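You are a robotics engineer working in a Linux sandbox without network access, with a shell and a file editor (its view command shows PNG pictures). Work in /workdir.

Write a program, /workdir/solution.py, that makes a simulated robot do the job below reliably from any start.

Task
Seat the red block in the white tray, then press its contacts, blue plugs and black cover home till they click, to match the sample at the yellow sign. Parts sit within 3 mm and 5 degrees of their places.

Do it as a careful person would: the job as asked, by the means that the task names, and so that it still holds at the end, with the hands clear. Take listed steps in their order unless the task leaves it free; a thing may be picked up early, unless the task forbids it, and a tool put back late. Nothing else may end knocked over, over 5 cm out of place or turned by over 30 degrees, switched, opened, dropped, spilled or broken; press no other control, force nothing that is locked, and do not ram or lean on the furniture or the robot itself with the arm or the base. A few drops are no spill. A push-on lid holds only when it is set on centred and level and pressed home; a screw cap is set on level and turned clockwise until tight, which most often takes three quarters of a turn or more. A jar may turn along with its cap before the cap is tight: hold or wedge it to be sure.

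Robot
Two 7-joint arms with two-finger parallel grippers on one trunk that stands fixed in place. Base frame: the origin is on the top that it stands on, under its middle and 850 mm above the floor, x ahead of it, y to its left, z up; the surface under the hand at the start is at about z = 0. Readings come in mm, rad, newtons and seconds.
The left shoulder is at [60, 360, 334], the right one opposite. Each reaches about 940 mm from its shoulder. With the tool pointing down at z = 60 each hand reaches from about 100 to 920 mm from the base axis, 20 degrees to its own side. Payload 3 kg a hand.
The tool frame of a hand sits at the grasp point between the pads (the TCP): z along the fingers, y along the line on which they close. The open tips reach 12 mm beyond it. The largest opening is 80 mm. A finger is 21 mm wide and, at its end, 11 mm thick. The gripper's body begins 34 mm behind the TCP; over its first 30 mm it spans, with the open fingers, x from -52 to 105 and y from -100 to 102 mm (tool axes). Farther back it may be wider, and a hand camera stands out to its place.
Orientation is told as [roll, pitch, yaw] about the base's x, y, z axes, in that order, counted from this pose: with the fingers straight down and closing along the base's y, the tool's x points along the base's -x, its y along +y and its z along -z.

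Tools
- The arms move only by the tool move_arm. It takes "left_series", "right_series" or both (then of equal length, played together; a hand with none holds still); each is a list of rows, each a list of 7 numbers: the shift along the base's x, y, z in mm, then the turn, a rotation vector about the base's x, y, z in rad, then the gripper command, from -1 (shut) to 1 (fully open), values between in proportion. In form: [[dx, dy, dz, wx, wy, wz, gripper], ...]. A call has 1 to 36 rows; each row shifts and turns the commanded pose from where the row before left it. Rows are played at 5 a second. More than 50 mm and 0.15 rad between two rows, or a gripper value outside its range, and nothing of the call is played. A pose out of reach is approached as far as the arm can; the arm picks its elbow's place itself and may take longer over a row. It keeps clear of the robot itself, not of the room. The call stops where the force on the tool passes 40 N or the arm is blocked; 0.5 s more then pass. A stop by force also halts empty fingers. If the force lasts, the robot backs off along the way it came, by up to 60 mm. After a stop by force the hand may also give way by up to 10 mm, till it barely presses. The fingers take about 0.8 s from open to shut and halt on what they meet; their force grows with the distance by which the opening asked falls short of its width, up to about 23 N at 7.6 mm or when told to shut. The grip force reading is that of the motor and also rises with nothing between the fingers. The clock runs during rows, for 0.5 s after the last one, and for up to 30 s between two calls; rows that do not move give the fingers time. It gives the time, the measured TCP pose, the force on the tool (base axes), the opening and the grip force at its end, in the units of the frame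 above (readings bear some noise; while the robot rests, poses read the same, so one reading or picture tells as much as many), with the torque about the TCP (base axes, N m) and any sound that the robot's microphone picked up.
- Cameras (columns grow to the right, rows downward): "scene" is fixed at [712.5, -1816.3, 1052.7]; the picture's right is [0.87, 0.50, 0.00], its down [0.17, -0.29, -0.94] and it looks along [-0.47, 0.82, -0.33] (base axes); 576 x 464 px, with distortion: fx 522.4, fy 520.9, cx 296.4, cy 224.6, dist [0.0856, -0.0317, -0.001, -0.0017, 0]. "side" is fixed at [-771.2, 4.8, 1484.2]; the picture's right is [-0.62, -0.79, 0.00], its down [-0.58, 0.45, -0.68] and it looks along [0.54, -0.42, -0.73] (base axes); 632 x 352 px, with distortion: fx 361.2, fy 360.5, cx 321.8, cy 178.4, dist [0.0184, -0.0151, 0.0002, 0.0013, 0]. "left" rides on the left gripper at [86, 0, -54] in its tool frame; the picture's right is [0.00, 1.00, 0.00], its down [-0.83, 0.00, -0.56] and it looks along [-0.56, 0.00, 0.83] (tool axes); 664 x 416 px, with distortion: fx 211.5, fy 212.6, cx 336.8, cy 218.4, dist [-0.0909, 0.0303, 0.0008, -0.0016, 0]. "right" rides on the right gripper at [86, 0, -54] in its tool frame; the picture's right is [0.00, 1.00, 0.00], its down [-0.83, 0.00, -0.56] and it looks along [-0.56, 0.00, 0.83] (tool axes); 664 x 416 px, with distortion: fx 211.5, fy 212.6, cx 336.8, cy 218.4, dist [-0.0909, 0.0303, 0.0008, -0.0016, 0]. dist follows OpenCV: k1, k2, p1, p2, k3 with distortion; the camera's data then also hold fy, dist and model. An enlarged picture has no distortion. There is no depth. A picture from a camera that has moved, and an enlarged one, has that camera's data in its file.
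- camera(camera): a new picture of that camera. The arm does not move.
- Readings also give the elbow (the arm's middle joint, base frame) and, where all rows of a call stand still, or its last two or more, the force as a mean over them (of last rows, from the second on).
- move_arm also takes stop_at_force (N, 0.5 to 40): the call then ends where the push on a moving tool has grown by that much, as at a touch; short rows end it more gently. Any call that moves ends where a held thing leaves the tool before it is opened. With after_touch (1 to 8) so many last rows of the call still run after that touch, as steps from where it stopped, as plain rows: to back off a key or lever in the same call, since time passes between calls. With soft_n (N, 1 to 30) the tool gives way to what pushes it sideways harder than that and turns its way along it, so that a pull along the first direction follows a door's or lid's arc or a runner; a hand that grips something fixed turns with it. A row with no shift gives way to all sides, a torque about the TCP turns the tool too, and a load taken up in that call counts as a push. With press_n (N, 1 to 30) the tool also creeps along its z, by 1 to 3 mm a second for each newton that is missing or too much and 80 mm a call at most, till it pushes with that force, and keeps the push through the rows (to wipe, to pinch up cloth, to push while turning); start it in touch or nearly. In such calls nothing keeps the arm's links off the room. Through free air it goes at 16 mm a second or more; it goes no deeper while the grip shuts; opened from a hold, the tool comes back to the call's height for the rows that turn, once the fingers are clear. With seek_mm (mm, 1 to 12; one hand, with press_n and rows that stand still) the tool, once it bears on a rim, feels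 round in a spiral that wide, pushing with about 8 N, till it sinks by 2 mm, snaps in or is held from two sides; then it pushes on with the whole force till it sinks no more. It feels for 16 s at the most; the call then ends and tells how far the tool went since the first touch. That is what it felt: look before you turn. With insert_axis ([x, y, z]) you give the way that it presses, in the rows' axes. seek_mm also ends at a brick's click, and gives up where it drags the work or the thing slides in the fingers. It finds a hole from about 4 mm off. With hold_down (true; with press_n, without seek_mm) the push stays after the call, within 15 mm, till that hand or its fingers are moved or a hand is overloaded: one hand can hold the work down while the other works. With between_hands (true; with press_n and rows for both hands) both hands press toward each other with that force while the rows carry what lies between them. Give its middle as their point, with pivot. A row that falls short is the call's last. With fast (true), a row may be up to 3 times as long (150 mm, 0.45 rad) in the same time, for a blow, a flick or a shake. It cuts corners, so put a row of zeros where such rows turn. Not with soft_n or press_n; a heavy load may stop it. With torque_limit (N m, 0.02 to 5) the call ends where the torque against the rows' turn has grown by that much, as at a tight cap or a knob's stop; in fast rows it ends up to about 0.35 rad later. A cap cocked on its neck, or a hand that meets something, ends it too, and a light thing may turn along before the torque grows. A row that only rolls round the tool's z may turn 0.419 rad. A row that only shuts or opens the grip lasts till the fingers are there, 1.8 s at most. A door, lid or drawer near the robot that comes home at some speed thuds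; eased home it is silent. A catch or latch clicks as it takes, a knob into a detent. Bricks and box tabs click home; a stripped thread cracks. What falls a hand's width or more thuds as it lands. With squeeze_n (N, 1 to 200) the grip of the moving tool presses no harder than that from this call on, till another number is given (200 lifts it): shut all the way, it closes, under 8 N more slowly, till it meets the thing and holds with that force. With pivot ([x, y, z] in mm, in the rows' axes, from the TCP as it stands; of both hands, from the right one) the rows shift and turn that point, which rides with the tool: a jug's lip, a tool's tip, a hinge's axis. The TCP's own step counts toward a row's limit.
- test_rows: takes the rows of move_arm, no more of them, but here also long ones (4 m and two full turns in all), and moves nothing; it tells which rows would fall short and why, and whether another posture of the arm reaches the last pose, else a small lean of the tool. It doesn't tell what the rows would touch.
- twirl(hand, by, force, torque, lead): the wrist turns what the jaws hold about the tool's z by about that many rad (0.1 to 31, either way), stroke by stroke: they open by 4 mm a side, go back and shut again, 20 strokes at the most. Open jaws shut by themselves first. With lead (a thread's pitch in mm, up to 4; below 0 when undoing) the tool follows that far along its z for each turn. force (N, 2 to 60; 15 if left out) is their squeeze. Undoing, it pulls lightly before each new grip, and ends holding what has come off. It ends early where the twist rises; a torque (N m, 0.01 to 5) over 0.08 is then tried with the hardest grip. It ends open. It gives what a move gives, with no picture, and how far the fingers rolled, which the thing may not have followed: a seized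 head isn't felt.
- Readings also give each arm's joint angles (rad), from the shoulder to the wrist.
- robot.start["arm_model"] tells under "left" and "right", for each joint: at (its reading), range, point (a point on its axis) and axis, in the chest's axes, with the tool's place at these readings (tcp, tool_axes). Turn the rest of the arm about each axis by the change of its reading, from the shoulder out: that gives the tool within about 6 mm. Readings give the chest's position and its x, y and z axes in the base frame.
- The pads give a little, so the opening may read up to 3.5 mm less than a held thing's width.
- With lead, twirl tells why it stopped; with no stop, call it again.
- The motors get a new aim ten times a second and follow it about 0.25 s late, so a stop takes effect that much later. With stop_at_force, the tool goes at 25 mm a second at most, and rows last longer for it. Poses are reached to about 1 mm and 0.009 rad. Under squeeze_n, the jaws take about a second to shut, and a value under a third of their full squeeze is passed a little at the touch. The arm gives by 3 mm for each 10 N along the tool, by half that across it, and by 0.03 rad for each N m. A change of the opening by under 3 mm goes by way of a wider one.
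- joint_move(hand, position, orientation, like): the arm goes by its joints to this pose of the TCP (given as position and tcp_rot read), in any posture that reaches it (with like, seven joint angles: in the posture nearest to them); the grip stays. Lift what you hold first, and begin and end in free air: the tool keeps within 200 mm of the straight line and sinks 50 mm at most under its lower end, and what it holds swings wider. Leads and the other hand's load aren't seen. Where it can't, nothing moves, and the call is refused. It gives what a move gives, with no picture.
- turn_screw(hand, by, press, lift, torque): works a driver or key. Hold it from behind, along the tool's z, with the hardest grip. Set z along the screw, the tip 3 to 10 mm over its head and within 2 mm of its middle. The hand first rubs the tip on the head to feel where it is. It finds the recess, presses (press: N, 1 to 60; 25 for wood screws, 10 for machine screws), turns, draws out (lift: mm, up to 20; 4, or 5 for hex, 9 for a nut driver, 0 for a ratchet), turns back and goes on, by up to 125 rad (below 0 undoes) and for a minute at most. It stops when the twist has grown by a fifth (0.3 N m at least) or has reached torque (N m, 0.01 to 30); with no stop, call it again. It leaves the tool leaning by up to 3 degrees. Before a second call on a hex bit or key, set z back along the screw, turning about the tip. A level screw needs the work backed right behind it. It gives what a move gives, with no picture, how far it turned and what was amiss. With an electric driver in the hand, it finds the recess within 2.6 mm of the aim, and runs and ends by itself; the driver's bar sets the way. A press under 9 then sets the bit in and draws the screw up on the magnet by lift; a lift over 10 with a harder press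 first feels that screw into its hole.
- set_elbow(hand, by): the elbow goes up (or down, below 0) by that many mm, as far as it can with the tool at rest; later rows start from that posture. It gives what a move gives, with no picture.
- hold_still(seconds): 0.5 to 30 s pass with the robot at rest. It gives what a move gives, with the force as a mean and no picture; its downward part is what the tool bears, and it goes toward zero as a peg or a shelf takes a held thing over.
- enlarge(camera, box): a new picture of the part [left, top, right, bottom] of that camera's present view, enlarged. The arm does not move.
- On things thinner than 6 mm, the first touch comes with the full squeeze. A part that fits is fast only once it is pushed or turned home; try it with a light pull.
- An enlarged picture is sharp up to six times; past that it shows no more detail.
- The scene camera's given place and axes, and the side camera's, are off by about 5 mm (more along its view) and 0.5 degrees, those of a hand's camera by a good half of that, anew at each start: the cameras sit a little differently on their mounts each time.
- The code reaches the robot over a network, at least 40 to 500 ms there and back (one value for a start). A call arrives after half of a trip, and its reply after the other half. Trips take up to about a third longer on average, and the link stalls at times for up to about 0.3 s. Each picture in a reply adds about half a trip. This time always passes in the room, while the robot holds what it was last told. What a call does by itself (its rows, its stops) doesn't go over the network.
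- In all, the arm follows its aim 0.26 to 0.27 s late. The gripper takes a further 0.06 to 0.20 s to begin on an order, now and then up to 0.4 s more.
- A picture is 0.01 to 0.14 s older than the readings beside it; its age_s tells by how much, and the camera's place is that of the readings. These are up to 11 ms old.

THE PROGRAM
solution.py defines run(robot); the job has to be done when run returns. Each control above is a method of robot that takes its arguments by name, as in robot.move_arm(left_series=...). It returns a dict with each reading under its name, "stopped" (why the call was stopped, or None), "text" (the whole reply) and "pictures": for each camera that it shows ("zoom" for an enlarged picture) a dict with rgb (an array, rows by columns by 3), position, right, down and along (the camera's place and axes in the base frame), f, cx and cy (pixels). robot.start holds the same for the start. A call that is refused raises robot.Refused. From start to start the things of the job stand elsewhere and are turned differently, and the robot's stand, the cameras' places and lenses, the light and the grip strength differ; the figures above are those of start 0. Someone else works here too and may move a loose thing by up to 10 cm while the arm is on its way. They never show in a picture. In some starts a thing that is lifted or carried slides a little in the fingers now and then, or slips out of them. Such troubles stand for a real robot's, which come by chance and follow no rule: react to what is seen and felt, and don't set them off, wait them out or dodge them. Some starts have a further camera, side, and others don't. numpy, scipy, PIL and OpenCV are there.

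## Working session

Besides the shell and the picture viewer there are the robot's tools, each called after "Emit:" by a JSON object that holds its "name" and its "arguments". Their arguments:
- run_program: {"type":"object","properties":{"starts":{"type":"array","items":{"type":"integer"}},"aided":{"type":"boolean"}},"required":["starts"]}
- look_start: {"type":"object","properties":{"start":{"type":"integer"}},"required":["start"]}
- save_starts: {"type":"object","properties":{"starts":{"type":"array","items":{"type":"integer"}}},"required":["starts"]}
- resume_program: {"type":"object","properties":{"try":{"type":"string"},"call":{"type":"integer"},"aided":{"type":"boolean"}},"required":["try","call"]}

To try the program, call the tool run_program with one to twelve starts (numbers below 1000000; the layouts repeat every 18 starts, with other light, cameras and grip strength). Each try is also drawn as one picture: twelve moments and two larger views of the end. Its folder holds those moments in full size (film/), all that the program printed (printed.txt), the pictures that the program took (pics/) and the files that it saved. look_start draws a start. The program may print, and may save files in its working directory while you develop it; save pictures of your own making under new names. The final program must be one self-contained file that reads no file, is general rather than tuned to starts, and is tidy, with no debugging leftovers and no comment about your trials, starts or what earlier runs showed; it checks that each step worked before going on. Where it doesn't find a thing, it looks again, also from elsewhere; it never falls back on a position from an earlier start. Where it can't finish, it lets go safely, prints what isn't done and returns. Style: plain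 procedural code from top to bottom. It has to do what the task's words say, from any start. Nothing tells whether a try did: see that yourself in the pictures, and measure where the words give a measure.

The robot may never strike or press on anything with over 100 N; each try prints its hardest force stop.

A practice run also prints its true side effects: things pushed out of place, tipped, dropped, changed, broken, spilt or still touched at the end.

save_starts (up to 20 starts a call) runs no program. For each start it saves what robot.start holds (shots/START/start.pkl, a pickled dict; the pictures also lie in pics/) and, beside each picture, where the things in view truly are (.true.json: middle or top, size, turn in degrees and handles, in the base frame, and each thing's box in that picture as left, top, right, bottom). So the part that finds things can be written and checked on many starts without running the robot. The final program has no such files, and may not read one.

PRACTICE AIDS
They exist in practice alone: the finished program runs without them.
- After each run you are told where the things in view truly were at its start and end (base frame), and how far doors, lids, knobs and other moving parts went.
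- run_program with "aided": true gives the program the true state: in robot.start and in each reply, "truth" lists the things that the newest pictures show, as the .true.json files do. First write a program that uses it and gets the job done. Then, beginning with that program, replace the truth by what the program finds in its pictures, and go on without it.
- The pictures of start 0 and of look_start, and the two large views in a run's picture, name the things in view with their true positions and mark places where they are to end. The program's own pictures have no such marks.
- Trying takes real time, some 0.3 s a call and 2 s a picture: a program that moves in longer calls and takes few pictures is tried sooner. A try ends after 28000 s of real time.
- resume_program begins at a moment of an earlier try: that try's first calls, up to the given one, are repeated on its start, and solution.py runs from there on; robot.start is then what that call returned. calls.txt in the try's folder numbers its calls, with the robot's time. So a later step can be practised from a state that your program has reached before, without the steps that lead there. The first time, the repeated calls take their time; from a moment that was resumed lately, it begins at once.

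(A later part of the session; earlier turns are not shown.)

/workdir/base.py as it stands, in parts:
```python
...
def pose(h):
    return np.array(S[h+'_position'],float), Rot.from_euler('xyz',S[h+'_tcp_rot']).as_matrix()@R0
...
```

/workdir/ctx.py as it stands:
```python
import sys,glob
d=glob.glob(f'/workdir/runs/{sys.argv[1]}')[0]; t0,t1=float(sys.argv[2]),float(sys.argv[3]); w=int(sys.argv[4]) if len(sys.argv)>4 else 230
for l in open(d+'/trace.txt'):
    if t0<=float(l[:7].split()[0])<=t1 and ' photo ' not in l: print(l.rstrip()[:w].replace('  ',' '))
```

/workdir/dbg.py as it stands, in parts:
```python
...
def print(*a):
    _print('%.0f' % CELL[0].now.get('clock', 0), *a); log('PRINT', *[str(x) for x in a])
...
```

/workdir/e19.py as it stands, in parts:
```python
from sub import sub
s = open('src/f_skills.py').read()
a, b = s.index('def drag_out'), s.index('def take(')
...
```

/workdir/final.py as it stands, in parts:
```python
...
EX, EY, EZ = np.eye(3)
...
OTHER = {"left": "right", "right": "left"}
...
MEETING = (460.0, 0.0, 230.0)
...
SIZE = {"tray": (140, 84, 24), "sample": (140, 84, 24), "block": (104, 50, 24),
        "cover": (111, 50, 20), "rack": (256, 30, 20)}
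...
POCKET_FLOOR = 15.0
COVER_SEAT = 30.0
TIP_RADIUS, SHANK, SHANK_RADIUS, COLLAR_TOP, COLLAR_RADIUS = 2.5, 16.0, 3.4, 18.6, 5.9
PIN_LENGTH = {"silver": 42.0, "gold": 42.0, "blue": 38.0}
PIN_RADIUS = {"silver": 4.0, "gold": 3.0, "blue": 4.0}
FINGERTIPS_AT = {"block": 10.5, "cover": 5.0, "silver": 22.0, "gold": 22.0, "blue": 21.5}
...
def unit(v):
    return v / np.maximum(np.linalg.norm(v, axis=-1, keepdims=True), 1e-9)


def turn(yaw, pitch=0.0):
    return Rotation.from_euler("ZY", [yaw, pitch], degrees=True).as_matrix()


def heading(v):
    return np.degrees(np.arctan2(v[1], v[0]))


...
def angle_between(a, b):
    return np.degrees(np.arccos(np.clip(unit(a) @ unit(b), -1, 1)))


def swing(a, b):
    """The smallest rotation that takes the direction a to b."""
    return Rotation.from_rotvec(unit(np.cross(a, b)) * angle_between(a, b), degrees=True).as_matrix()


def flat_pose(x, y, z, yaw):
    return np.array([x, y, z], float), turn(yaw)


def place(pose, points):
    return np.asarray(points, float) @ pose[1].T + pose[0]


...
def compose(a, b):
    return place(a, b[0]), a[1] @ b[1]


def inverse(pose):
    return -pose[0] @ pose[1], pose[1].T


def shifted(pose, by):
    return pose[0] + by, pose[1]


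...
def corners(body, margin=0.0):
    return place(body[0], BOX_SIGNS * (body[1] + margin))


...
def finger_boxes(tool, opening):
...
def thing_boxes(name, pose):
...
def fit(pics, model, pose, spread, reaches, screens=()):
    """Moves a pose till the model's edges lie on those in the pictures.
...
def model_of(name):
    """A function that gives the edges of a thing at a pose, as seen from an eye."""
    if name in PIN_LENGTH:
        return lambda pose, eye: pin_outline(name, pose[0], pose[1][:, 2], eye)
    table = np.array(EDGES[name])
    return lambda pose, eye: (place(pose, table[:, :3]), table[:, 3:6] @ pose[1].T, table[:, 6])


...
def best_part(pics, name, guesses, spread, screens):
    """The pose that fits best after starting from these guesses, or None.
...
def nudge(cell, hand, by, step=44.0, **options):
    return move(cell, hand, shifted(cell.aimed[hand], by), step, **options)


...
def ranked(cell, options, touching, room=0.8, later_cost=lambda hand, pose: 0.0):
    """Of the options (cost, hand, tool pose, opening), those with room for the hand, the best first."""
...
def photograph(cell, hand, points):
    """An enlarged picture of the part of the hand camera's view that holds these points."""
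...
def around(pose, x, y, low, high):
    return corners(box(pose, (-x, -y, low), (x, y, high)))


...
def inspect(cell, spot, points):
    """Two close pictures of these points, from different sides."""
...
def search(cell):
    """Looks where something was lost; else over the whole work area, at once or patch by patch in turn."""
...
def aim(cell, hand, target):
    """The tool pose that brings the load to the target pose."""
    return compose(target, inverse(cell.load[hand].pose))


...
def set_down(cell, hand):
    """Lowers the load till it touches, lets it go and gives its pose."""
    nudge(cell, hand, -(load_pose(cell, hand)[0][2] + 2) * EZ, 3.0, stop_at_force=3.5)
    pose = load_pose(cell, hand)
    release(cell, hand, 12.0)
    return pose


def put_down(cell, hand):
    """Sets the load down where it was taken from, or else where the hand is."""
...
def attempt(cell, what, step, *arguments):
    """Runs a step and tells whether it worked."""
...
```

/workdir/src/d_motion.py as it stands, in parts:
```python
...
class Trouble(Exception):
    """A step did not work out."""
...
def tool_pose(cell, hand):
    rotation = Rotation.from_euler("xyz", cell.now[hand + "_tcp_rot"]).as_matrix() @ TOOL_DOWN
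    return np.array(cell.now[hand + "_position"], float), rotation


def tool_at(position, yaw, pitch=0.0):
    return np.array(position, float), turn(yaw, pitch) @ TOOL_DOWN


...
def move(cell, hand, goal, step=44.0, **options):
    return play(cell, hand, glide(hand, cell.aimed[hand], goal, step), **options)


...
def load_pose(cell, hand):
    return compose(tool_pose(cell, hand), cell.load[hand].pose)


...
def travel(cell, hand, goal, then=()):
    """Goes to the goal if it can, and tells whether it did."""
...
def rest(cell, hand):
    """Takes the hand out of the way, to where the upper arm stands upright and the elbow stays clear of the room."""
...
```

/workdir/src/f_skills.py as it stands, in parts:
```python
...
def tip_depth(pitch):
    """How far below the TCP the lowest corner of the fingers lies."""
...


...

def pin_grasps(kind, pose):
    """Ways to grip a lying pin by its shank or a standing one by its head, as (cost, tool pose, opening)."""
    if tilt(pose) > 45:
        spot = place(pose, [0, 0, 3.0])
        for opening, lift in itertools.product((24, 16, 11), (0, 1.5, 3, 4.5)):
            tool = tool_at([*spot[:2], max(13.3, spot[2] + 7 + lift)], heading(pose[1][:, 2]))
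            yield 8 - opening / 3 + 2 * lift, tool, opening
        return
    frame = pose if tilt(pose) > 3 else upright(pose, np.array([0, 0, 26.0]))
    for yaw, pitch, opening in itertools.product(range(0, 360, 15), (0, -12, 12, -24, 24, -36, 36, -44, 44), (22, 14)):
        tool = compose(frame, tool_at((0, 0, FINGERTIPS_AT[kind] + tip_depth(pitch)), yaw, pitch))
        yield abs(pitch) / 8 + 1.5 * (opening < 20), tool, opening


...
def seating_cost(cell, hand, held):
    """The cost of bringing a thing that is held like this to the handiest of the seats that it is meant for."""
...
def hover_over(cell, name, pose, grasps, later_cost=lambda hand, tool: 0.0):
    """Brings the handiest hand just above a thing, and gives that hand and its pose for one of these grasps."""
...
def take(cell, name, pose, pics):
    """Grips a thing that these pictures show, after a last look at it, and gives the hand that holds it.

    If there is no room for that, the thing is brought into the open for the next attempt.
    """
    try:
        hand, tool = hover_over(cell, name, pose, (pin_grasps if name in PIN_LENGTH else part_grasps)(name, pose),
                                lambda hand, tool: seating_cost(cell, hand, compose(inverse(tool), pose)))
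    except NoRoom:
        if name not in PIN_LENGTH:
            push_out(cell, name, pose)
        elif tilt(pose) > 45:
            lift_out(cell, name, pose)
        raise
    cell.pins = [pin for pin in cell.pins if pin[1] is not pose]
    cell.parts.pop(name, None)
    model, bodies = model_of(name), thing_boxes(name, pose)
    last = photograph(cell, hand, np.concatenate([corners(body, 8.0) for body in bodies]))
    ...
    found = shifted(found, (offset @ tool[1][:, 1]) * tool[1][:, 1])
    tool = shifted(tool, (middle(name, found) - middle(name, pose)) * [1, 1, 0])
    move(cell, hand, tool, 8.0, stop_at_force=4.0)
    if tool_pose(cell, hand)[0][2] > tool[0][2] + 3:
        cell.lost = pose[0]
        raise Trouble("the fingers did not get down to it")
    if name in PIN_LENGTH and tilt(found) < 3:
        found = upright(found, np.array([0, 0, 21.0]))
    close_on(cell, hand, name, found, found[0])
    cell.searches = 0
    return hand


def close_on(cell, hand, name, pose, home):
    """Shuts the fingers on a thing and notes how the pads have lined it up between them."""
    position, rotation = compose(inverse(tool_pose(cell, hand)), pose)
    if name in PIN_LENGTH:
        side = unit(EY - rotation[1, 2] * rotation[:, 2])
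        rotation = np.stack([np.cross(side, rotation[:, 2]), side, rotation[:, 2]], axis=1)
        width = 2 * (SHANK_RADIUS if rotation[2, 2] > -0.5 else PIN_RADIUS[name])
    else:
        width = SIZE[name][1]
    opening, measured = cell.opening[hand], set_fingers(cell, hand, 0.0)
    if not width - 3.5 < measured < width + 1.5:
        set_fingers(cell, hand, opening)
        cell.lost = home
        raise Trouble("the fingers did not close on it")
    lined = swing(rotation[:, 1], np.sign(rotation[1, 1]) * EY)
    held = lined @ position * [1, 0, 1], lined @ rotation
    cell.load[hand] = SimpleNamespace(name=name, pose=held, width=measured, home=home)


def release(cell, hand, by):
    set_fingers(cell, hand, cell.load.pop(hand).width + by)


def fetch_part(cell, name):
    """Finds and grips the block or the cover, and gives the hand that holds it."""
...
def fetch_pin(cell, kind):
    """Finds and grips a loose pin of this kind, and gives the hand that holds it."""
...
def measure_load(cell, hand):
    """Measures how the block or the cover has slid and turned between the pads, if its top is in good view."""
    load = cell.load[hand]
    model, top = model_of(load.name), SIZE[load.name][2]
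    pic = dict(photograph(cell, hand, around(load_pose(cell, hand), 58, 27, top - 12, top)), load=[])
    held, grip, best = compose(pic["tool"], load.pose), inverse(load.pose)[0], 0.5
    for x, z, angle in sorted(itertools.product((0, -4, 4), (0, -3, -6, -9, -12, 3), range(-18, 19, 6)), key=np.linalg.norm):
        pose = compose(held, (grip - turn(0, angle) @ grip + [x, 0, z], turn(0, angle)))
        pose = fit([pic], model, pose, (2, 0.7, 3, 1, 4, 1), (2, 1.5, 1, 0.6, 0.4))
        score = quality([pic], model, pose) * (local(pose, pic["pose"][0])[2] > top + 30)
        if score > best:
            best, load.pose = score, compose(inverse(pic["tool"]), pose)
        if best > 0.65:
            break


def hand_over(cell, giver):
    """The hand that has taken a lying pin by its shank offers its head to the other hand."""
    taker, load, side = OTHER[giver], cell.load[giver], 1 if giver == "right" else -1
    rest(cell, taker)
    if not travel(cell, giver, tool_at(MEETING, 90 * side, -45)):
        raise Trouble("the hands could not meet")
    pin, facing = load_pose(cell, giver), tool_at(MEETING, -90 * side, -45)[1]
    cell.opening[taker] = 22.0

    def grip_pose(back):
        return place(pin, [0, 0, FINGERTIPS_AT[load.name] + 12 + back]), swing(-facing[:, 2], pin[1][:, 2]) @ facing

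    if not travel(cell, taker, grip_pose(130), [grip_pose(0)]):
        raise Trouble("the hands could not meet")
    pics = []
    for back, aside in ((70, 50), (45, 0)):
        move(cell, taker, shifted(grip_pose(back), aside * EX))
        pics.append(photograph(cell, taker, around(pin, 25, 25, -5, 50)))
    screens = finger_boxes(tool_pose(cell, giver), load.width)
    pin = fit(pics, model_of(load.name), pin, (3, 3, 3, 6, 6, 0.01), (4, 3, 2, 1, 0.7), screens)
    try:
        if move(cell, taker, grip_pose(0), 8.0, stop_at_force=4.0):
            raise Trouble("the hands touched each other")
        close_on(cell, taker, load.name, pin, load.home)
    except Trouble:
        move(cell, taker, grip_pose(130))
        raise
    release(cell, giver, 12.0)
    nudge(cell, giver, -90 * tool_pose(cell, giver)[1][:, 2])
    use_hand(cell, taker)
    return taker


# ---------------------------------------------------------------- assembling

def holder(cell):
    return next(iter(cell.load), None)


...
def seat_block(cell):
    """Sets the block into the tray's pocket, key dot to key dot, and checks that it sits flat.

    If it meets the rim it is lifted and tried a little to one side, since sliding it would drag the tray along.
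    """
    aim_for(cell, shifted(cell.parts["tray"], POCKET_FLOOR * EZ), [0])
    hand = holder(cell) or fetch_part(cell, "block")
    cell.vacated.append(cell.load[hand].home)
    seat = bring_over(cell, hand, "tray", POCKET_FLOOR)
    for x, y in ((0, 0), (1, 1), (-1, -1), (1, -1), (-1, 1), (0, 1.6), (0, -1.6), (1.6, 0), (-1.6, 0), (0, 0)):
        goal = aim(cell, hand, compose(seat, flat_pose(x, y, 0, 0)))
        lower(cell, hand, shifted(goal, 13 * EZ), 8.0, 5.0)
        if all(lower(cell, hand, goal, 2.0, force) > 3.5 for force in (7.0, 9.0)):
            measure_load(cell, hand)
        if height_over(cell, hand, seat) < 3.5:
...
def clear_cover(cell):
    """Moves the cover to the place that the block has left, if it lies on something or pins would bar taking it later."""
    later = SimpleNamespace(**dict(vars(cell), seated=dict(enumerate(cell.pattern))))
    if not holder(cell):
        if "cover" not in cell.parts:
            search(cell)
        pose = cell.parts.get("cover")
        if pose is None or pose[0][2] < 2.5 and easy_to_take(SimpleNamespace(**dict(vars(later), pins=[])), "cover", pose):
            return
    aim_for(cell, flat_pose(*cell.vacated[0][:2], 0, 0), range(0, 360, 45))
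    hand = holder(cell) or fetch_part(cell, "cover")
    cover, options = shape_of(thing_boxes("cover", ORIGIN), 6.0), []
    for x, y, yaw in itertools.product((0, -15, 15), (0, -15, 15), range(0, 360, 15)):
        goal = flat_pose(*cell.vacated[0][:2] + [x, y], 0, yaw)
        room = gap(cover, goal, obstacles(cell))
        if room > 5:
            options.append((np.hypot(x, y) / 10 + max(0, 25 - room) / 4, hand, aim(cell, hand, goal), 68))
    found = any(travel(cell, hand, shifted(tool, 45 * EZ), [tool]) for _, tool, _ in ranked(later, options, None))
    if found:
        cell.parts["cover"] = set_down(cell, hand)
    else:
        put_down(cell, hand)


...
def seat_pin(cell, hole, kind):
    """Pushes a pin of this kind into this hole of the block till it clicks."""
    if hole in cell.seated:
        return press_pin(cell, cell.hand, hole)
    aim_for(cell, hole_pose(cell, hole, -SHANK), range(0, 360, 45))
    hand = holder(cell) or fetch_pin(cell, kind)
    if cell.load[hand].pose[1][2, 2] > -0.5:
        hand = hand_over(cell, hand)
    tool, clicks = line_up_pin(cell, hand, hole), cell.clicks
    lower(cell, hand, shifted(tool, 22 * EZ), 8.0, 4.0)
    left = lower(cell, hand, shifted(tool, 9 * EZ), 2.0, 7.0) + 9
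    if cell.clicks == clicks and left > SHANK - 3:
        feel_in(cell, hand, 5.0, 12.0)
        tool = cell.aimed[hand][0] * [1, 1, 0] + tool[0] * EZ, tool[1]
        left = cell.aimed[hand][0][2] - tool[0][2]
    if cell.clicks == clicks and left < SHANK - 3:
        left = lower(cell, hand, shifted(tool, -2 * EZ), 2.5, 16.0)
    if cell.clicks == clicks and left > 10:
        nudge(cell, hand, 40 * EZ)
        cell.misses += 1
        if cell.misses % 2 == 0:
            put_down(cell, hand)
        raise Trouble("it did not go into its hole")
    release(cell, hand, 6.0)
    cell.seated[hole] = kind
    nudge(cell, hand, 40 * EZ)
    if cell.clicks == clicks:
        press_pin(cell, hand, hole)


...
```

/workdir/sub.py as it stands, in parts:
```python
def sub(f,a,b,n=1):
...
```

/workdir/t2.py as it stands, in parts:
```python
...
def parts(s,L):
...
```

View /tmp/m.png

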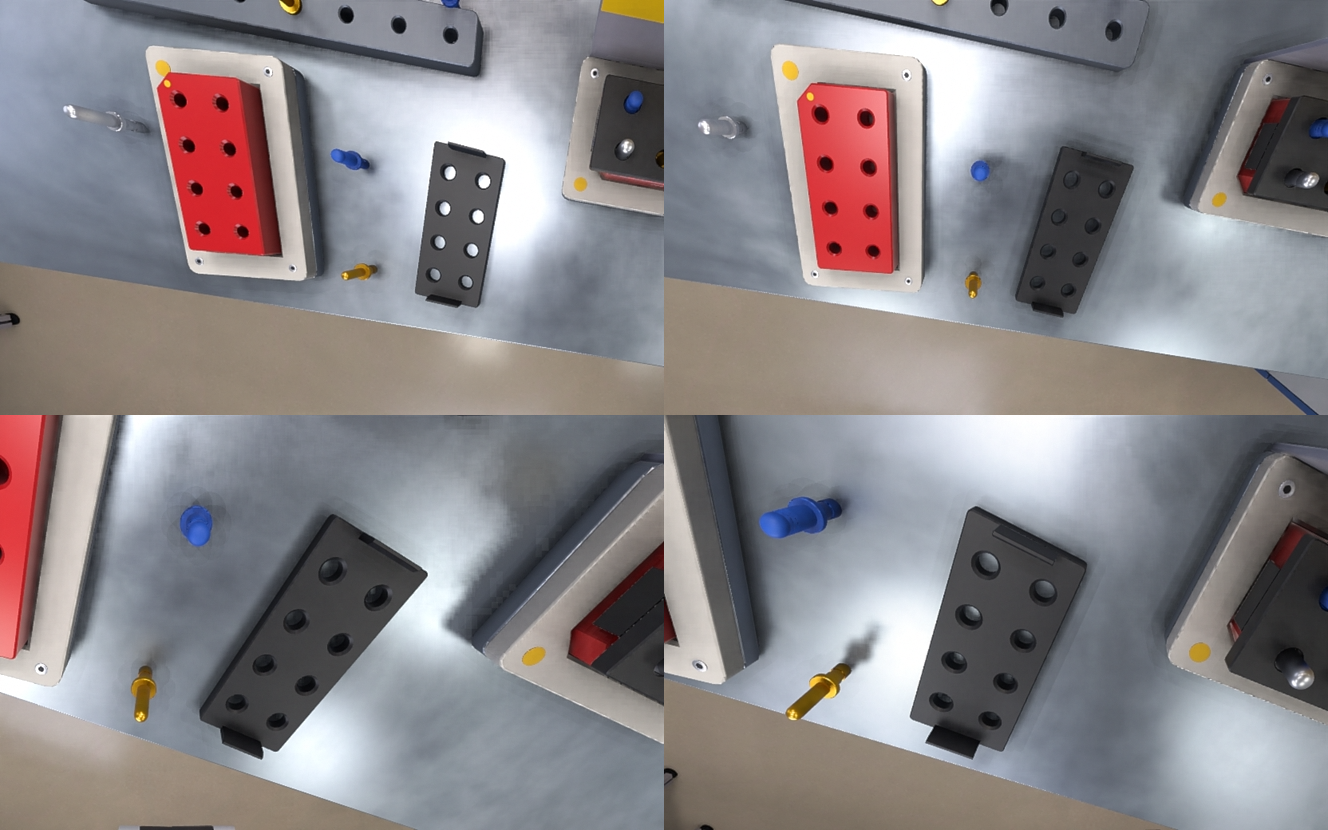

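```bash
cd /workdir && for d in 022_start206 026_start288 026_start291 027_start371 032_start403 033_start371 036_start5004; do echo $d; grep -A14 "slipped" runs/$d/trace.txt 2>/dev/null| grep -E "slipped|propped|find_part" | cut -c1-150; done; grep -h "propped.*<" runs/*/trace.txt | cut -c1-110 | awk '{print $4,$5,$6,$7,$8,$9,$10}' | sort | uniq | head -40
```

```text
022_start206
 408.6 PRINT cover: it slipped out of the fingers
 419.1  find_part [pic55,pic56,pic57] cover <357.0 193.6 -0.5|113.7 -0.0 -0.0> 0.85
026_start288
  96.8 PRINT block: it slipped out of the fingers
 104.1  find_part [pic14,pic15,pic16] block <563.3 -78.8 -0.3|-179.3 -0.0 -0.0> 0.75
 134.2 PRINT block: it slipped out of the fingers
 142.5  find_part [pic20,pic21,pic22] block <567.6 -75.4 0.2|-178.3 -0.0 -0.0> 0.71
 249.1 PRINT moving the cover aside: it slipped out of the fingers
 257.4  find_part [pic37,pic38,pic39] cover <312.0 225.4 -0.7|125.2 0.0 0.0> 0.84
026_start291
 138.0 PRINT moving the cover aside: it slipped out of the fingers
 145.2  find_part [pic21,pic22,pic23] cover <356.6 125.8 -0.5|41.2 -0.0 0.0> 0.78
027_start371
 141.0 PRINT moving the cover aside: it slipped out of the fingers
 147.1  find_part [pic21,pic22,pic23] cover <361.2 179.6 -0.1|7.6 -0.0 -0.0> 0.77
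032_start403
 125.3 PRINT moving the cover aside: it slipped out of the fingers
 131.7  find_part [pic21,pic22,pic23] cover <355.3 136.6 -2.0|73.1 -0.0 0.0> 0.71
033_start371
  79.8 PRINT block: it slipped out of the fingers
  85.9  find_part [pic12,pic13,pic14] block <570.9 -89.7 -0.7|-98.4 0.0 -0.0> 0.75
036_start5004
 148.7 PRINT block: it slipped out of the fingers
 157.1  find_part [pic21,pic22,pic23] block None None
 157.1  propped [pic21,pic22,pic23] block <427.1 98.2 23.7|-26.7 0.3 -0.6> 0.75
block <427.1 98.2 23.7|-26.7 0.3 -0.6> 0.75
block <461.4 58.1 14.3|136.1 -0.2 0.2> 0.90
block <463.4 58.8 15.0|131.7 0.1 1.2> 0.80
cover <386.5 180.7 -12.8|41.2 -0.1 3.4> 0.76
```

```bash
cd /workdir && cat sub.py && cp -r src src_038 && python3 - <<'E'
from sub import sub
sub('a', '''COVER_SEAT = 30.0
''', '''COVER_SEAT = 30.0
COVER_TABS = 12.5
''')
sub('f', '''def pin_grasps(kind, pose):''', '''def upside_down(name, pose):
    """The cover's plate looks alike from both sides, but lies lower when the latch tabs are on top of it."""
    return name == "cover" and pose[0][2] < -COVER_TABS / 2


def underside_grasps(pose):
    """Ways to grip the upside-down cover that leave room for the other hand, as (cost, tool pose, opening)."""
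    for yaw, x, pitch, opening in itertools.product((0, 180), (-22, 22, -38, 38, -6, 6), (28, 15, 0), (68, 58)):
        frame = flat_pose(*pose[0][:2], 0, heading(pose[1][:, 0]) + yaw)
        yield abs(x + 22) / 20 - pitch / 14 + (opening < 60), compose(frame, tool_at((x, 0, 1.3 + tip_depth(pitch)), 0, pitch)), opening


def pin_grasps(kind, pose):''')
sub('f', '''    try:
        hand, tool = hover_over(cell, name, pose, (pin_grasps if name in PIN_LENGTH else part_grasps)(name, pose),
                                lambda hand, tool: seating_cost(cell, hand, compose(inverse(tool), pose)))
''', '''    flipped = upside_down(name, pose)
    grasps = underside_grasps(pose) if flipped else (pin_grasps if name in PIN_LENGTH else part_grasps)(name, pose)
    try:
        hand, tool = hover_over(cell, name, pose, grasps,
                                lambda hand, tool: seating_cost(cell, hand, compose(inverse(tool), pose)))
''')
sub('f', '''    close_on(cell, hand, name, found, found[0])
''', '''    if flipped:
        found = compose(found, ((SIZE[name][2] + COVER_TABS) * EZ, np.diag([1.0, -1.0, -1.0])))
    close_on(cell, hand, name, found, found[0] * [1, 1, not flipped])
''')
sub('f', '''    """Shuts the fingers on a thing and notes how the pads have lined it up between them."""
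    position, rotation = compose(inverse(tool_pose(cell, hand)), pose)
    if name in PIN_LENGTH:
        side = unit(EY - rotation[1, 2] * rotation[:, 2])
        rotation = np.stack([np.cross(side, rotation[:, 2]), side, rotation[:, 2]], axis=1)
        width = 2 * (SHANK_RADIUS if rotation[2, 2] > -0.5 else PIN_RADIUS[name])
    else:
        width = SIZE[name][1]
''', '''    """Shuts the fingers on a thing and notes how the pads have lined it up between them.

    The block and the cover keep most of a marked roll against the hand.
    """
    position, rotation = compose(inverse(tool_pose(cell, hand)), pose)
    if name in PIN_LENGTH:
        side = unit(EY - rotation[1, 2] * rotation[:, 2])
        rotation = np.stack([np.cross(side, rotation[:, 2]), side, rotation[:, 2]], axis=1)
        width, roll = 2 * (SHANK_RADIUS if rotation[2, 2] > -0.5 else PIN_RADIUS[name]), 0.0
    else:
        width, roll = SIZE[name][1], 0.8 * rotation[2, 1] * (abs(rotation[2, 1]) > 0.08)
''')
sub('f', '''    lined = swing(rotation[:, 1], np.sign(rotation[1, 1]) * EY)
    held = lined @ position * [1, 0, 1], lined @ rotation
''', '''    lined = swing(rotation[:, 1], np.array([0, np.sign(rotation[1, 1]), roll]))
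    held = lined @ position * [1, 0, 1] - 17 * (lined @ rotation)[1, 2] * EY, lined @ rotation
''')
sub('f', '''    held, grip, best = compose(pic["tool"], load.pose), inverse(load.pose)[0], 0.5
''', '''    held, grip, best = compose(pic["tool"], load.pose), inverse(load.pose)[0], 0.5
    loose = 1 + 25 * abs(load.pose[1][2, 1])
''')
sub('f', '''(2, 0.7, 3, 1, 4, 1), (2, 1.5, 1, 0.6, 0.4))''', '''(2, 0.7 * loose, 3, loose, 4, 1), (2, 1.5, 1, 0.6, 0.4))''')
old = open('src/f_skills.py').read()
a, b = old.index('def hand_over('), old.index('    release(cell, giver, 12.0)')
new = '''def hand_over(cell, giver):
    """Turns a lying pin or the upside-down cover upright: one hand offers its top side to the other hand."""
    taker, load, side = OTHER[giver], cell.load[giver], 1 if giver == "right" else -1
    if load.name in PIN_LENGTH:
        lean, along, cell.opening[taker] = 0.0, 0.0, 22.0
    else:
        grip = inverse(load.pose)[0][0]
        lean, along, cell.opening[taker] = 28.0, grip - np.copysign(44.0, grip), 68.0
    pitch = (angle_between(load.pose[1][:, 2], EZ) + lean - 180) / 2
    rest(cell, taker)
    if not travel(cell, giver, tool_at(MEETING, 90 * side, pitch)):
        raise Trouble("the hands could not meet")
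    thing = load_pose(cell, giver)
    facing = swing(turn(-90 * side, pitch - lean) @ EZ, thing[1][:, 2]) @ tool_at(MEETING, -90 * side, pitch)[1]

    def grip_pose(back):
        return place(thing, [along, 0, FINGERTIPS_AT[load.name] + tip_depth(lean)]) - back * facing[:, 2], facing

    if not travel(cell, taker, grip_pose(130), [grip_pose(0)]):
        raise Trouble("the hands could not meet")
    pics, outline = [], np.concatenate([corners(body, 15.0) for body in thing_boxes(load.name, thing)])
    for back, aside in ((70, 50), (45, 0)):
        move(cell, taker, shifted(grip_pose(back), aside * EX))
        pics.append(photograph(cell, taker, outline))
    screens, spread = finger_boxes(tool_pose(cell, giver), load.width), (3, 3, 3, 6, 6, 2 if lean else 0.01)
    thing = fit(pics, model_of(load.name), thing, spread, (4, 3, 2, 1, 0.7), screens)
    try:
        if move(cell, taker, grip_pose(0), 8.0, stop_at_force=4.0):
            raise Trouble("the hands touched each other")
        close_on(cell, taker, load.name, thing, load.home)
    except Trouble:
        move(cell, taker, grip_pose(130))
        raise
'''
open('src/f_skills.py','w').write(old[:a]+new+old[b:])
sub('f', '''def holder(cell):
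    return next(iter(cell.load), None)
''', '''def hold(cell, name):
    """Gives the hand that holds this thing by its top side, after fetching it and turning it upright if need be."""
    hand = next(iter(cell.load), None) or (fetch_pin if name in PIN_LENGTH else fetch_part)(cell, name)
    return hand if cell.load[hand].pose[1][2, 2] < -0.5 else hand_over(cell, hand)
''')
s=open('src/f_skills.py').read()
s=s.replace('holder(cell) or fetch_part(cell, "block")','hold(cell, "block")').replace('holder(cell) or fetch_part(cell, "cover")','hold(cell, "cover")')
s=s.replace('''    hand = holder(cell) or fetch_pin(cell, kind)
    if cell.load[hand].pose[1][2, 2] > -0.5:
        hand = hand_over(cell, hand)
''','''    hand = hold(cell, kind)
''').replace('if not holder(cell):','if not cell.load:')
open('src/f_skills.py','w').write(s)
E
grep -n "holder" src/*.py; ./mk.sh; grep -n "" runs/038_start628/calls.txt | sed -n '1,3p'; awk '$0 ~ /17[5-9]\.|18[0-2]\./' runs/038_start628/calls.txt | cut -c1-140
```

```text
def sub(f,a,b,n=1):
    p='/workdir/src/'+[x for x in __import__('os').listdir('/workdir/src') if x.startswith(f)][0]
    s=open(p).read()
    assert s.count(a)>=1, ('missing',a[:60])
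    assert s.count(a)==n, ('count',s.count(a),a[:60])
    open(p,'w').write(s.replace(a,b))
1752 final.py
1:1 3.3 s move_arm
2:2 4.2 s move_arm
3:3 4.3 s test_rows
89 175.3 s move_arm
90 175.7 s test_rows
91 179.2 s move_arm
92 179.3 s test_rows
93 181.0 s move_arm
94 181.2 s enlarge
95 181.5 s test_rows
```

```bash
cd /workdir && cat > test_flip.py <<'E'

def flip_it(cell):
    if 'cover' not in cell.parts: search(cell)
    pose = cell.parts['cover']
    pics = inspect(cell, place(pose, [0, 0, 22]), around(pose, 72, 62, 0, 40))
    pose = cell.parts['cover'] = best_part(pics, 'cover', [pose], (5, 5, 0.5, 0.01, 0.01, 5), ())
    grasps = [(c, shifted(t, 7 * EZ), o) for c, t, o in underside_grasps(pose)]
    hand, tool = hover_over(cell, 'cover', pose, grasps)
    move(cell, hand, tool, 8.0, stop_at_force=4.0)
    cell.parts.pop('cover')
    close_on(cell, hand, 'cover', compose(pose, (32.5 * EZ, np.diag([1., -1, -1]))), pose[0])
    hand = hand_over(cell, hand)
    goals = [(0.0, hand, aim(cell, hand, flat_pose(*pose[0][:2], 0, heading(pose[1][:, 0]) + a)), 60) for a in (0, 180, 30, -30, 150, 210, 60, -60, 120, 240, 90, 270)]
    ok = any(travel(cell, hand, shifted(t, 30 * EZ), [t]) for _, t, _ in ranked(cell, goals, None))
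    print('flip placed', ok)
    if ok: cell.lost = set_down(cell, hand)[0]
    else: put_down(cell, hand)
    nudge(cell, hand, 40 * EZ)
    cell.grips.clear()
_mr = make_room
def make_room(cell):
    attempt(cell, 'FLIP', flip_it)
    _mr(cell)
    attempt(cell, 'FLIP2', flip_it)
def read_sample(cell): cell.pattern = []
E
cat final.py dbg.py test_flip.py > solution.py
```

```text
(no output)
```

Emit:
{"name": "run_program", "arguments": {"starts": [629,630], "aided": true}}

```text
start 629: the program ran to its end; ended at 628 s after 299 calls; force stops 0; side effects: none; picture: runs/039_start629/film.png
truly, at the start (base frame, mm): white tray middle [477.0, -71.0, 12.0], turned 135.0 degrees; red block middle [632.0, -219.0, 12.0], turned -179.0 degrees; silver contact middle [485.0, -210.0, 21.0], turned -84.0 degrees; gold contact middle [386.0, -201.0, 21.0], turned -110.0 degrees; silver contact middle [473.0, -159.0, 21.0], turned 44.0 degrees; silver contact middle [340.0, -159.0, 21.0], turned -148.0 degrees; silver contact middle [421.0, -112.0, 21.0], turned 25.0 degrees; gold contact middle [385.0, -76.0, 21.0], turned 132.0 degrees; black cover middle [378.0, 21.0, 10.0], turned -146.0 degrees; hopper lid middle [539.0, -540.0, 140.0], turned to -0.0 degrees (shut 0.0, open 112.0); backlight button middle [653.0, -526.0, 34.0], slid to -0.0 (shut 0.0, open 4.0); bent pin middle [419.0, -627.0, 110.0], turned 45.0 degrees; straight pin middle [451.0, -642.0, 110.0], turned 21.0 degrees; straight pin middle [439.0, -638.0, 110.0], turned 63.0 degrees; straight pin middle [430.0, -642.0, 110.0], turned 72.0 degrees; straight pin middle [415.0, -638.0, 110.0], turned 100.0 degrees
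truly, at the end (base frame, mm): white tray middle [477.0, -71.0, 12.0], turned 135.0 degrees; red block middle [477.0, -71.0, 27.0], turned 135.0 degrees; silver contact middle [485.0, -210.0, 21.0], turned -84.0 degrees; gold contact middle [386.0, -201.0, 21.0], turned -110.0 degrees; silver contact middle [473.0, -159.0, 21.0], turned 44.0 degrees; blue plug middle [198.0, 10.0, 19.0], turned 18.0 degrees; blue plug middle [275.0, 51.0, 19.0], turned 22.0 degrees; silver contact middle [340.0, -159.0, 21.0], turned -148.0 degrees; silver contact middle [421.0, -112.0, 21.0], turned 25.0 degrees; gold contact middle [385.0, -76.0, 21.0], turned 132.0 degrees; black cover middle [477.0, -71.0, 40.0], turned -45.0 degrees; hopper lid middle [539.0, -540.0, 140.0], turned to -0.0 degrees (shut 0.0, open 112.0); backlight button middle [653.0, -526.0, 34.0], slid to -0.0 (shut 0.0, open 4.0)
truly, parts that move: hopper lid turns from 0 (shut) to 112 (open) degrees: -0 at the start, -0 to -0 on the way, -0 at the end; backlight button slides from 0 (shut) to 4 (open) mm: -0 at the start, -0 to -0 on the way, -0 at the end
142 block: it slipped out of the fingers
275 flip placed True
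473 flip placed True
628 Done.
real 1147 cpu 301 pics 64 clicks 1

start 630: the program ran to its end; ended at 674 s after 411 calls; force stops 0; side effects: none; picture: runs/039_start630/film.png
truly, at the start (base frame, mm): white tray middle [415.0, 71.0, 12.0], turned -27.0 degrees; red block middle [563.0, -60.0, 12.0], turned -141.0 degrees; silver contact middle [505.0, -178.0, 21.0], turned 174.0 degrees; gold contact middle [323.0, -94.0, 21.0], turned 111.0 degrees; silver contact middle [414.0, -81.0, 25.0], turned 135.0 degrees; blue plug middle [207.0, 88.0, 19.0], turned 80.0 degrees; silver contact middle [478.0, -161.0, 21.0], turned 143.0 degrees; silver contact middle [401.0, -129.0, 21.0], turned 100.0 degrees; black cover middle [306.0, 226.0, 10.0], turned -55.0 degrees; hopper lid middle [539.0, -470.0, 140.0], turned to -0.0 degrees (shut 0.0, open 112.0); backlight button middle [653.0, -455.0, 34.0], slid to -0.0 (shut 0.0, open 4.0); contact rack middle [357.0, -25.0, 10.0], turned 135.0 degrees; straight pin middle [451.0, -572.0, 110.0], turned 21.0 degrees; straight pin middle [434.0, -581.0, 110.0], turned -177.0 degrees; straight pin middle [434.0, -584.0, 110.0], turned -180.0 degrees; straight pin middle [424.0, -592.0, 110.0], turned 158.0 degrees
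truly, at the end (base frame, mm): white tray middle [415.0, 71.0, 12.0], turned -27.0 degrees; red block middle [415.0, 72.0, 27.0], turned -27.0 degrees; silver contact middle [505.0, -178.0, 21.0], turned 174.0 degrees; gold contact middle [323.0, -94.0, 21.0], turned 111.0 degrees; silver contact middle [414.0, -81.0, 25.0], turned 135.0 degrees; blue plug middle [254.0, 2.0, 19.0], turned -114.0 degrees; blue plug middle [207.0, 88.0, 19.0], turned 80.0 degrees; silver contact middle [478.0, -161.0, 21.0], turned 143.0 degrees; silver contact middle [401.0, -129.0, 21.0], turned 100.0 degrees; gold contact middle [254.0, 98.0, 21.0], turned -19.0 degrees; black cover middle [434.0, 67.0, 42.0], turned -11.0 degrees; hopper lid middle [539.0, -470.0, 140.0], turned to -0.0 degrees (shut 0.0, open 112.0); backlight button middle [653.0, -455.0, 34.0], slid to -0.0 (shut 0.0, open 4.0)
truly, parts that move: hopper lid turns from 0 (shut) to 112 (open) degrees: -0 at the start, -0 to -0 on the way, -0 at the end; backlight button slides from 0 (shut) to 4 (open) mm: -0 at the start, -0 to -0 on the way, -0 at the end
173 FLIP: the fingers did not close on it
268 flip placed True
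390 cover: it does not sit flat on the block
416 cover: it does not sit flat on the block
440 cover: it does not sit flat on the block
466 cover: it does not sit flat on the block
492 cover: it does not sit flat on the block
517 cover: it does not sit flat on the block
542 cover: it does not sit flat on the block
568 cover: it does not sit flat on the block
594 cover: it does not sit flat on the block
619 cover: it does not sit flat on the block
645 cover: it does not sit flat on the block
670 cover: it does not sit flat on the block
674 Not done: cover
real 1134 cpu 197 pics 66 clicks 0
```

```bash
cd /workdir; grep -E "==|grasp|closed|held|PRINT|lower|propped|best_part|leant|stopp" runs/039_start630/trace.txt | sed -n '8,70p' | cut -c1-170; python3 ctx.py 039_start630 165 176 170
```

```text
 140.8   play r 8 7.0 <412.8 72.6 37.1|152.9 0.1 -0.2> err [-0.   0.3  3.9] F [ 0.9 -1.9  0.6] w 49.70 e-62 [ 254. -220.  553.] ['stopped in row 8 (right hand): the force
 140.8  lower 1.10
 153.8  best_part [pic20,pic21] cover <306.3 226.6 -0.4|124.8 0.0 0.0> 0.85
 167.5  grasp cover <306.3 226.6 -0.4|124.8 0.0 0.0> [left,<328.0 195.4 23.8|-55.2 28.0 -0.0>] 68
 172.8 PRINT FLIP: the fingers did not close on it
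 172.8 == clear_cover real 295 cpu 82
 172.8 == search_patch [306.3 226.6  -0.4] real 295 cpu 82
 195.3  best_part [pic25,pic26] cover <280.8 275.4 -0.3|127.4 0.0 0.0> 0.88
 213.4  grasp cover <280.8 275.4 -0.3|127.4 0.0 0.0> [right,<306.3 242.0 24.0|124.7 -14.8 10.3>] 68
 217.8  closed <-32.6 -2.3 34.6|2.2 14.9 8.5> 50.00
 227.7   play r 16 3.5 <529.0 -82.8 26.3|30.3 -15.2 7.9> err [ 0.  -0.6  3.3] F [ 0.2 -0.6  1. ] w 50.00 e-21 [ 277. -256.  558.] ['stopped in row 16 (right hand): the fo
 233.2  best_part [pic28,pic29] cover <563.5 -59.8 -0.7|31.1 -0.1 -0.3> 0.83
 236.1  grasp cover <563.5 -59.8 -0.7|31.1 -0.1 -0.3> [right,<544.6 -71.1 23.8|31.1 28.0 0.0>] 68
 240.1  closed <-16.1 0.0 -16.9|180.0 28.1 -0.0> 49.80
 240.1 == hand_over right real 401 cpu 103
 255.3  closed <11.5 -0.0 26.8|0.0 -28.0 0.0> 50.20
 268.0 PRINT flip placed True
 272.5 == seat_cover real 468 cpu 104
 272.5 == search_patch [563.  -60.9  -1.2] real 468 cpu 104
 278.5  propped [pic32,pic33,pic34] cover <563.5 -60.6 -11.8|31.6 0.2 -0.8> 0.78
 311.7  best_part [pic35,pic36] cover <564.3 -61.2 -13.7|31.9 -0.4 -1.2> 0.70
 319.6  grasp cover <564.3 -61.2 -13.7|31.9 -0.4 -1.2> [left,<583.0 -49.5 16.8|-148.1 28.0 0.0>] 68
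 324.1  closed <-18.2 0.0 -12.1|-0.0 -28.1 0.0> 49.70
 324.1 == hand_over left real 594 cpu 171
 342.0  closed <8.3 0.0 28.9|-180.0 27.9 0.0> 49.80
 356.9  held <8.3 0.2 28.2|-179.7 27.7 -0.1>
 358.2  lower 2.15
 361.4  lower 2.05
 369.6   play r 19 30.0 <416.6 74.0 66.3|153.2 -0.4 0.2> err [ 1.3  1.5 17.5] F [ 0.3 -0.2  3.2] w 37.30 e-91 [ 268. -250.  561.] ['stopped in row 18 (right hand): the fo
 369.6  lower 5.50
 376.8   play r 19 30.0 <387.6 85.1 70.2|153.0 -0.1 0.0> err [-1.  -1.  21.4] F [ 0.5 -0.5  0.9] w 37.30 e-88 [ 258. -241.  564.] ['stopped in row 16 (right hand): the fo
 376.8  lower 9.40
 384.7   play r 19 30.0 <442.8 59.2 62.9|153.0 -0.1 0.1> err [ 0.8  0.3 14.1] F [ 0.7 -0.1  2.3] w 37.40 e-89 [ 274. -258.  555.] ['stopped in row 19 (right hand): the fo
 384.7  lower 2.10
 390.0  best_part [pic42,pic43] cover <417.8 71.0 32.3|-27.2 6.5 0.7> 0.91
 390.0 PRINT cover: it does not sit flat on the block
 390.0 == seat_cover real 714 cpu 174
 396.6   play r 19 30.0 <415.6 73.4 66.5|153.3 -0.1 0.0> err [ 0.3  0.9 17.7] F [-0.4 -0.2  0.8] w 37.30 e-93 [ 269. -251.  561.] ['stopped in row 18 (right hand): the fo
 396.6  lower 5.70
 403.4   play r 19 30.0 <390.7 87.2 69.8|153.0 -0.3 0.1> err [ 2.1  1.1 21. ] F [-0.7  1.3  2.1] w 37.40 e-96 [ 262. -248.  564.] ['stopped in row 18 (right hand): the fo
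 403.4  lower 9.00
 411.1   play r 19 30.0 <442.7 60.3 62.9|153.0 0.2 0.1> err [ 0.7  1.4 14.1] F [-0.5 -0.2  2.7] w 37.40 e-91 [ 276. -257.  555.] ['stopped in row 19 (right hand): the for
 411.1  lower 2.10
 416.0  best_part [pic44,pic45] cover <418.5 71.6 32.1|-26.5 6.4 0.9> 0.90
 416.0 PRINT cover: it does not sit flat on the block
 416.0 == seat_cover real 751 cpu 176
 422.1   play r 19 30.0 <416.1 72.9 66.5|153.2 -0.2 -0.1> err [ 0.8  0.4 17.7] F [-0.9 -0.2  2.8] w 37.40 e-92 [ 269. -252.  560.] ['stopped in row 19 (right hand): the f
 422.1  lower 5.70
 427.7   play r 19 30.0 <387.9 86.6 70.1|153.2 0.0 0.2> err [-0.7  0.5 21.3] F [ 0.3 -0.4  4.2] w 37.40 e-95 [ 261. -246.  562.] ['stopped in row 16 (right hand): the for
 427.7  lower 9.30
 435.6   play r 19 30.0 <443.1 60.3 62.8|152.9 -0.4 0.0> err [ 1.1  1.4 14. ] F [0.3 1.1 1.3] w 37.40 e-95 [ 280. -259.  553.] ['stopped in row 19 (right hand): the force
 435.6  lower 2.00
 440.4  best_part [pic46,pic47] cover None None
 440.4 PRINT cover: it does not sit flat on the block
 440.4 == seat_cover real 788 cpu 177
 446.4   play r 19 30.0 <416.7 70.9 66.5|153.1 0.0 0.0> err [ 1.4 -1.6 17.7] F [-0.4 -0.6  2. ] w 37.40 e-90 [ 266. -253.  559.] ['stopped in row 19 (right hand): the for
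 446.4  lower 5.70
 451.9   play r 19 30.0 <387.3 87.2 70.1|153.1 -0.1 0.0> err [-1.3  1.1 21.3] F [-0.3  0.1  3.9] w 37.40 e-94 [ 261. -244.  565.] ['stopped in row 15 (right hand): the fo
 451.9  lower 9.30
 459.6  lower 1.40
 465.8  best_part [pic48,pic49] cover None None
 465.8 PRINT cover: it does not sit flat on the block
 465.8 == seat_cover real 827 cpu 179
 167.5  play l 17 <338.7 181.6 62.6|-55.3 28.1 -0.1> err [ 2.9 -2.6 0.6] F [0.3 0.2 0.5] w 67.90 e17 [194. 294. 625.]
 167.5 grasp cover <306.3 226.6 -0.4|124.8 0.0 0.0> [left,<328.0 195.4 23.8|-55.2 28.0 -0.0>] 68
 169.8  play l 6 4.0 <327.3 194.6 23.5|-55.3 28.1 -0.1> err [-0.7 -0.8 -0.3] F [-0.8 0.3 0.1] w 67.90 e19 [222. 282. 608.]
 171.2  play l 1 <327.2 194.6 23.5|-55.3 28.1 -0.1> err [-0.5 -0.5 -0.2] F [0.3 0. 0.2] w 0.00 e19 [222. 282. 608.]
 172.8  play l 1 <327.2 194.6 23.5|-55.3 28.1 -0.1> err [-0.3 -0.3 -0.1] F [ 0.1 -1.5 0. ] w 67.20 e21 [221. 285. 608.]
 172.8 PRINT FLIP: the fingers did not close on it
 172.8 == clear_cover real 295 cpu 82
 172.8 == search_patch [306.3 226.6 -0.4] real 295 cpu 82
```

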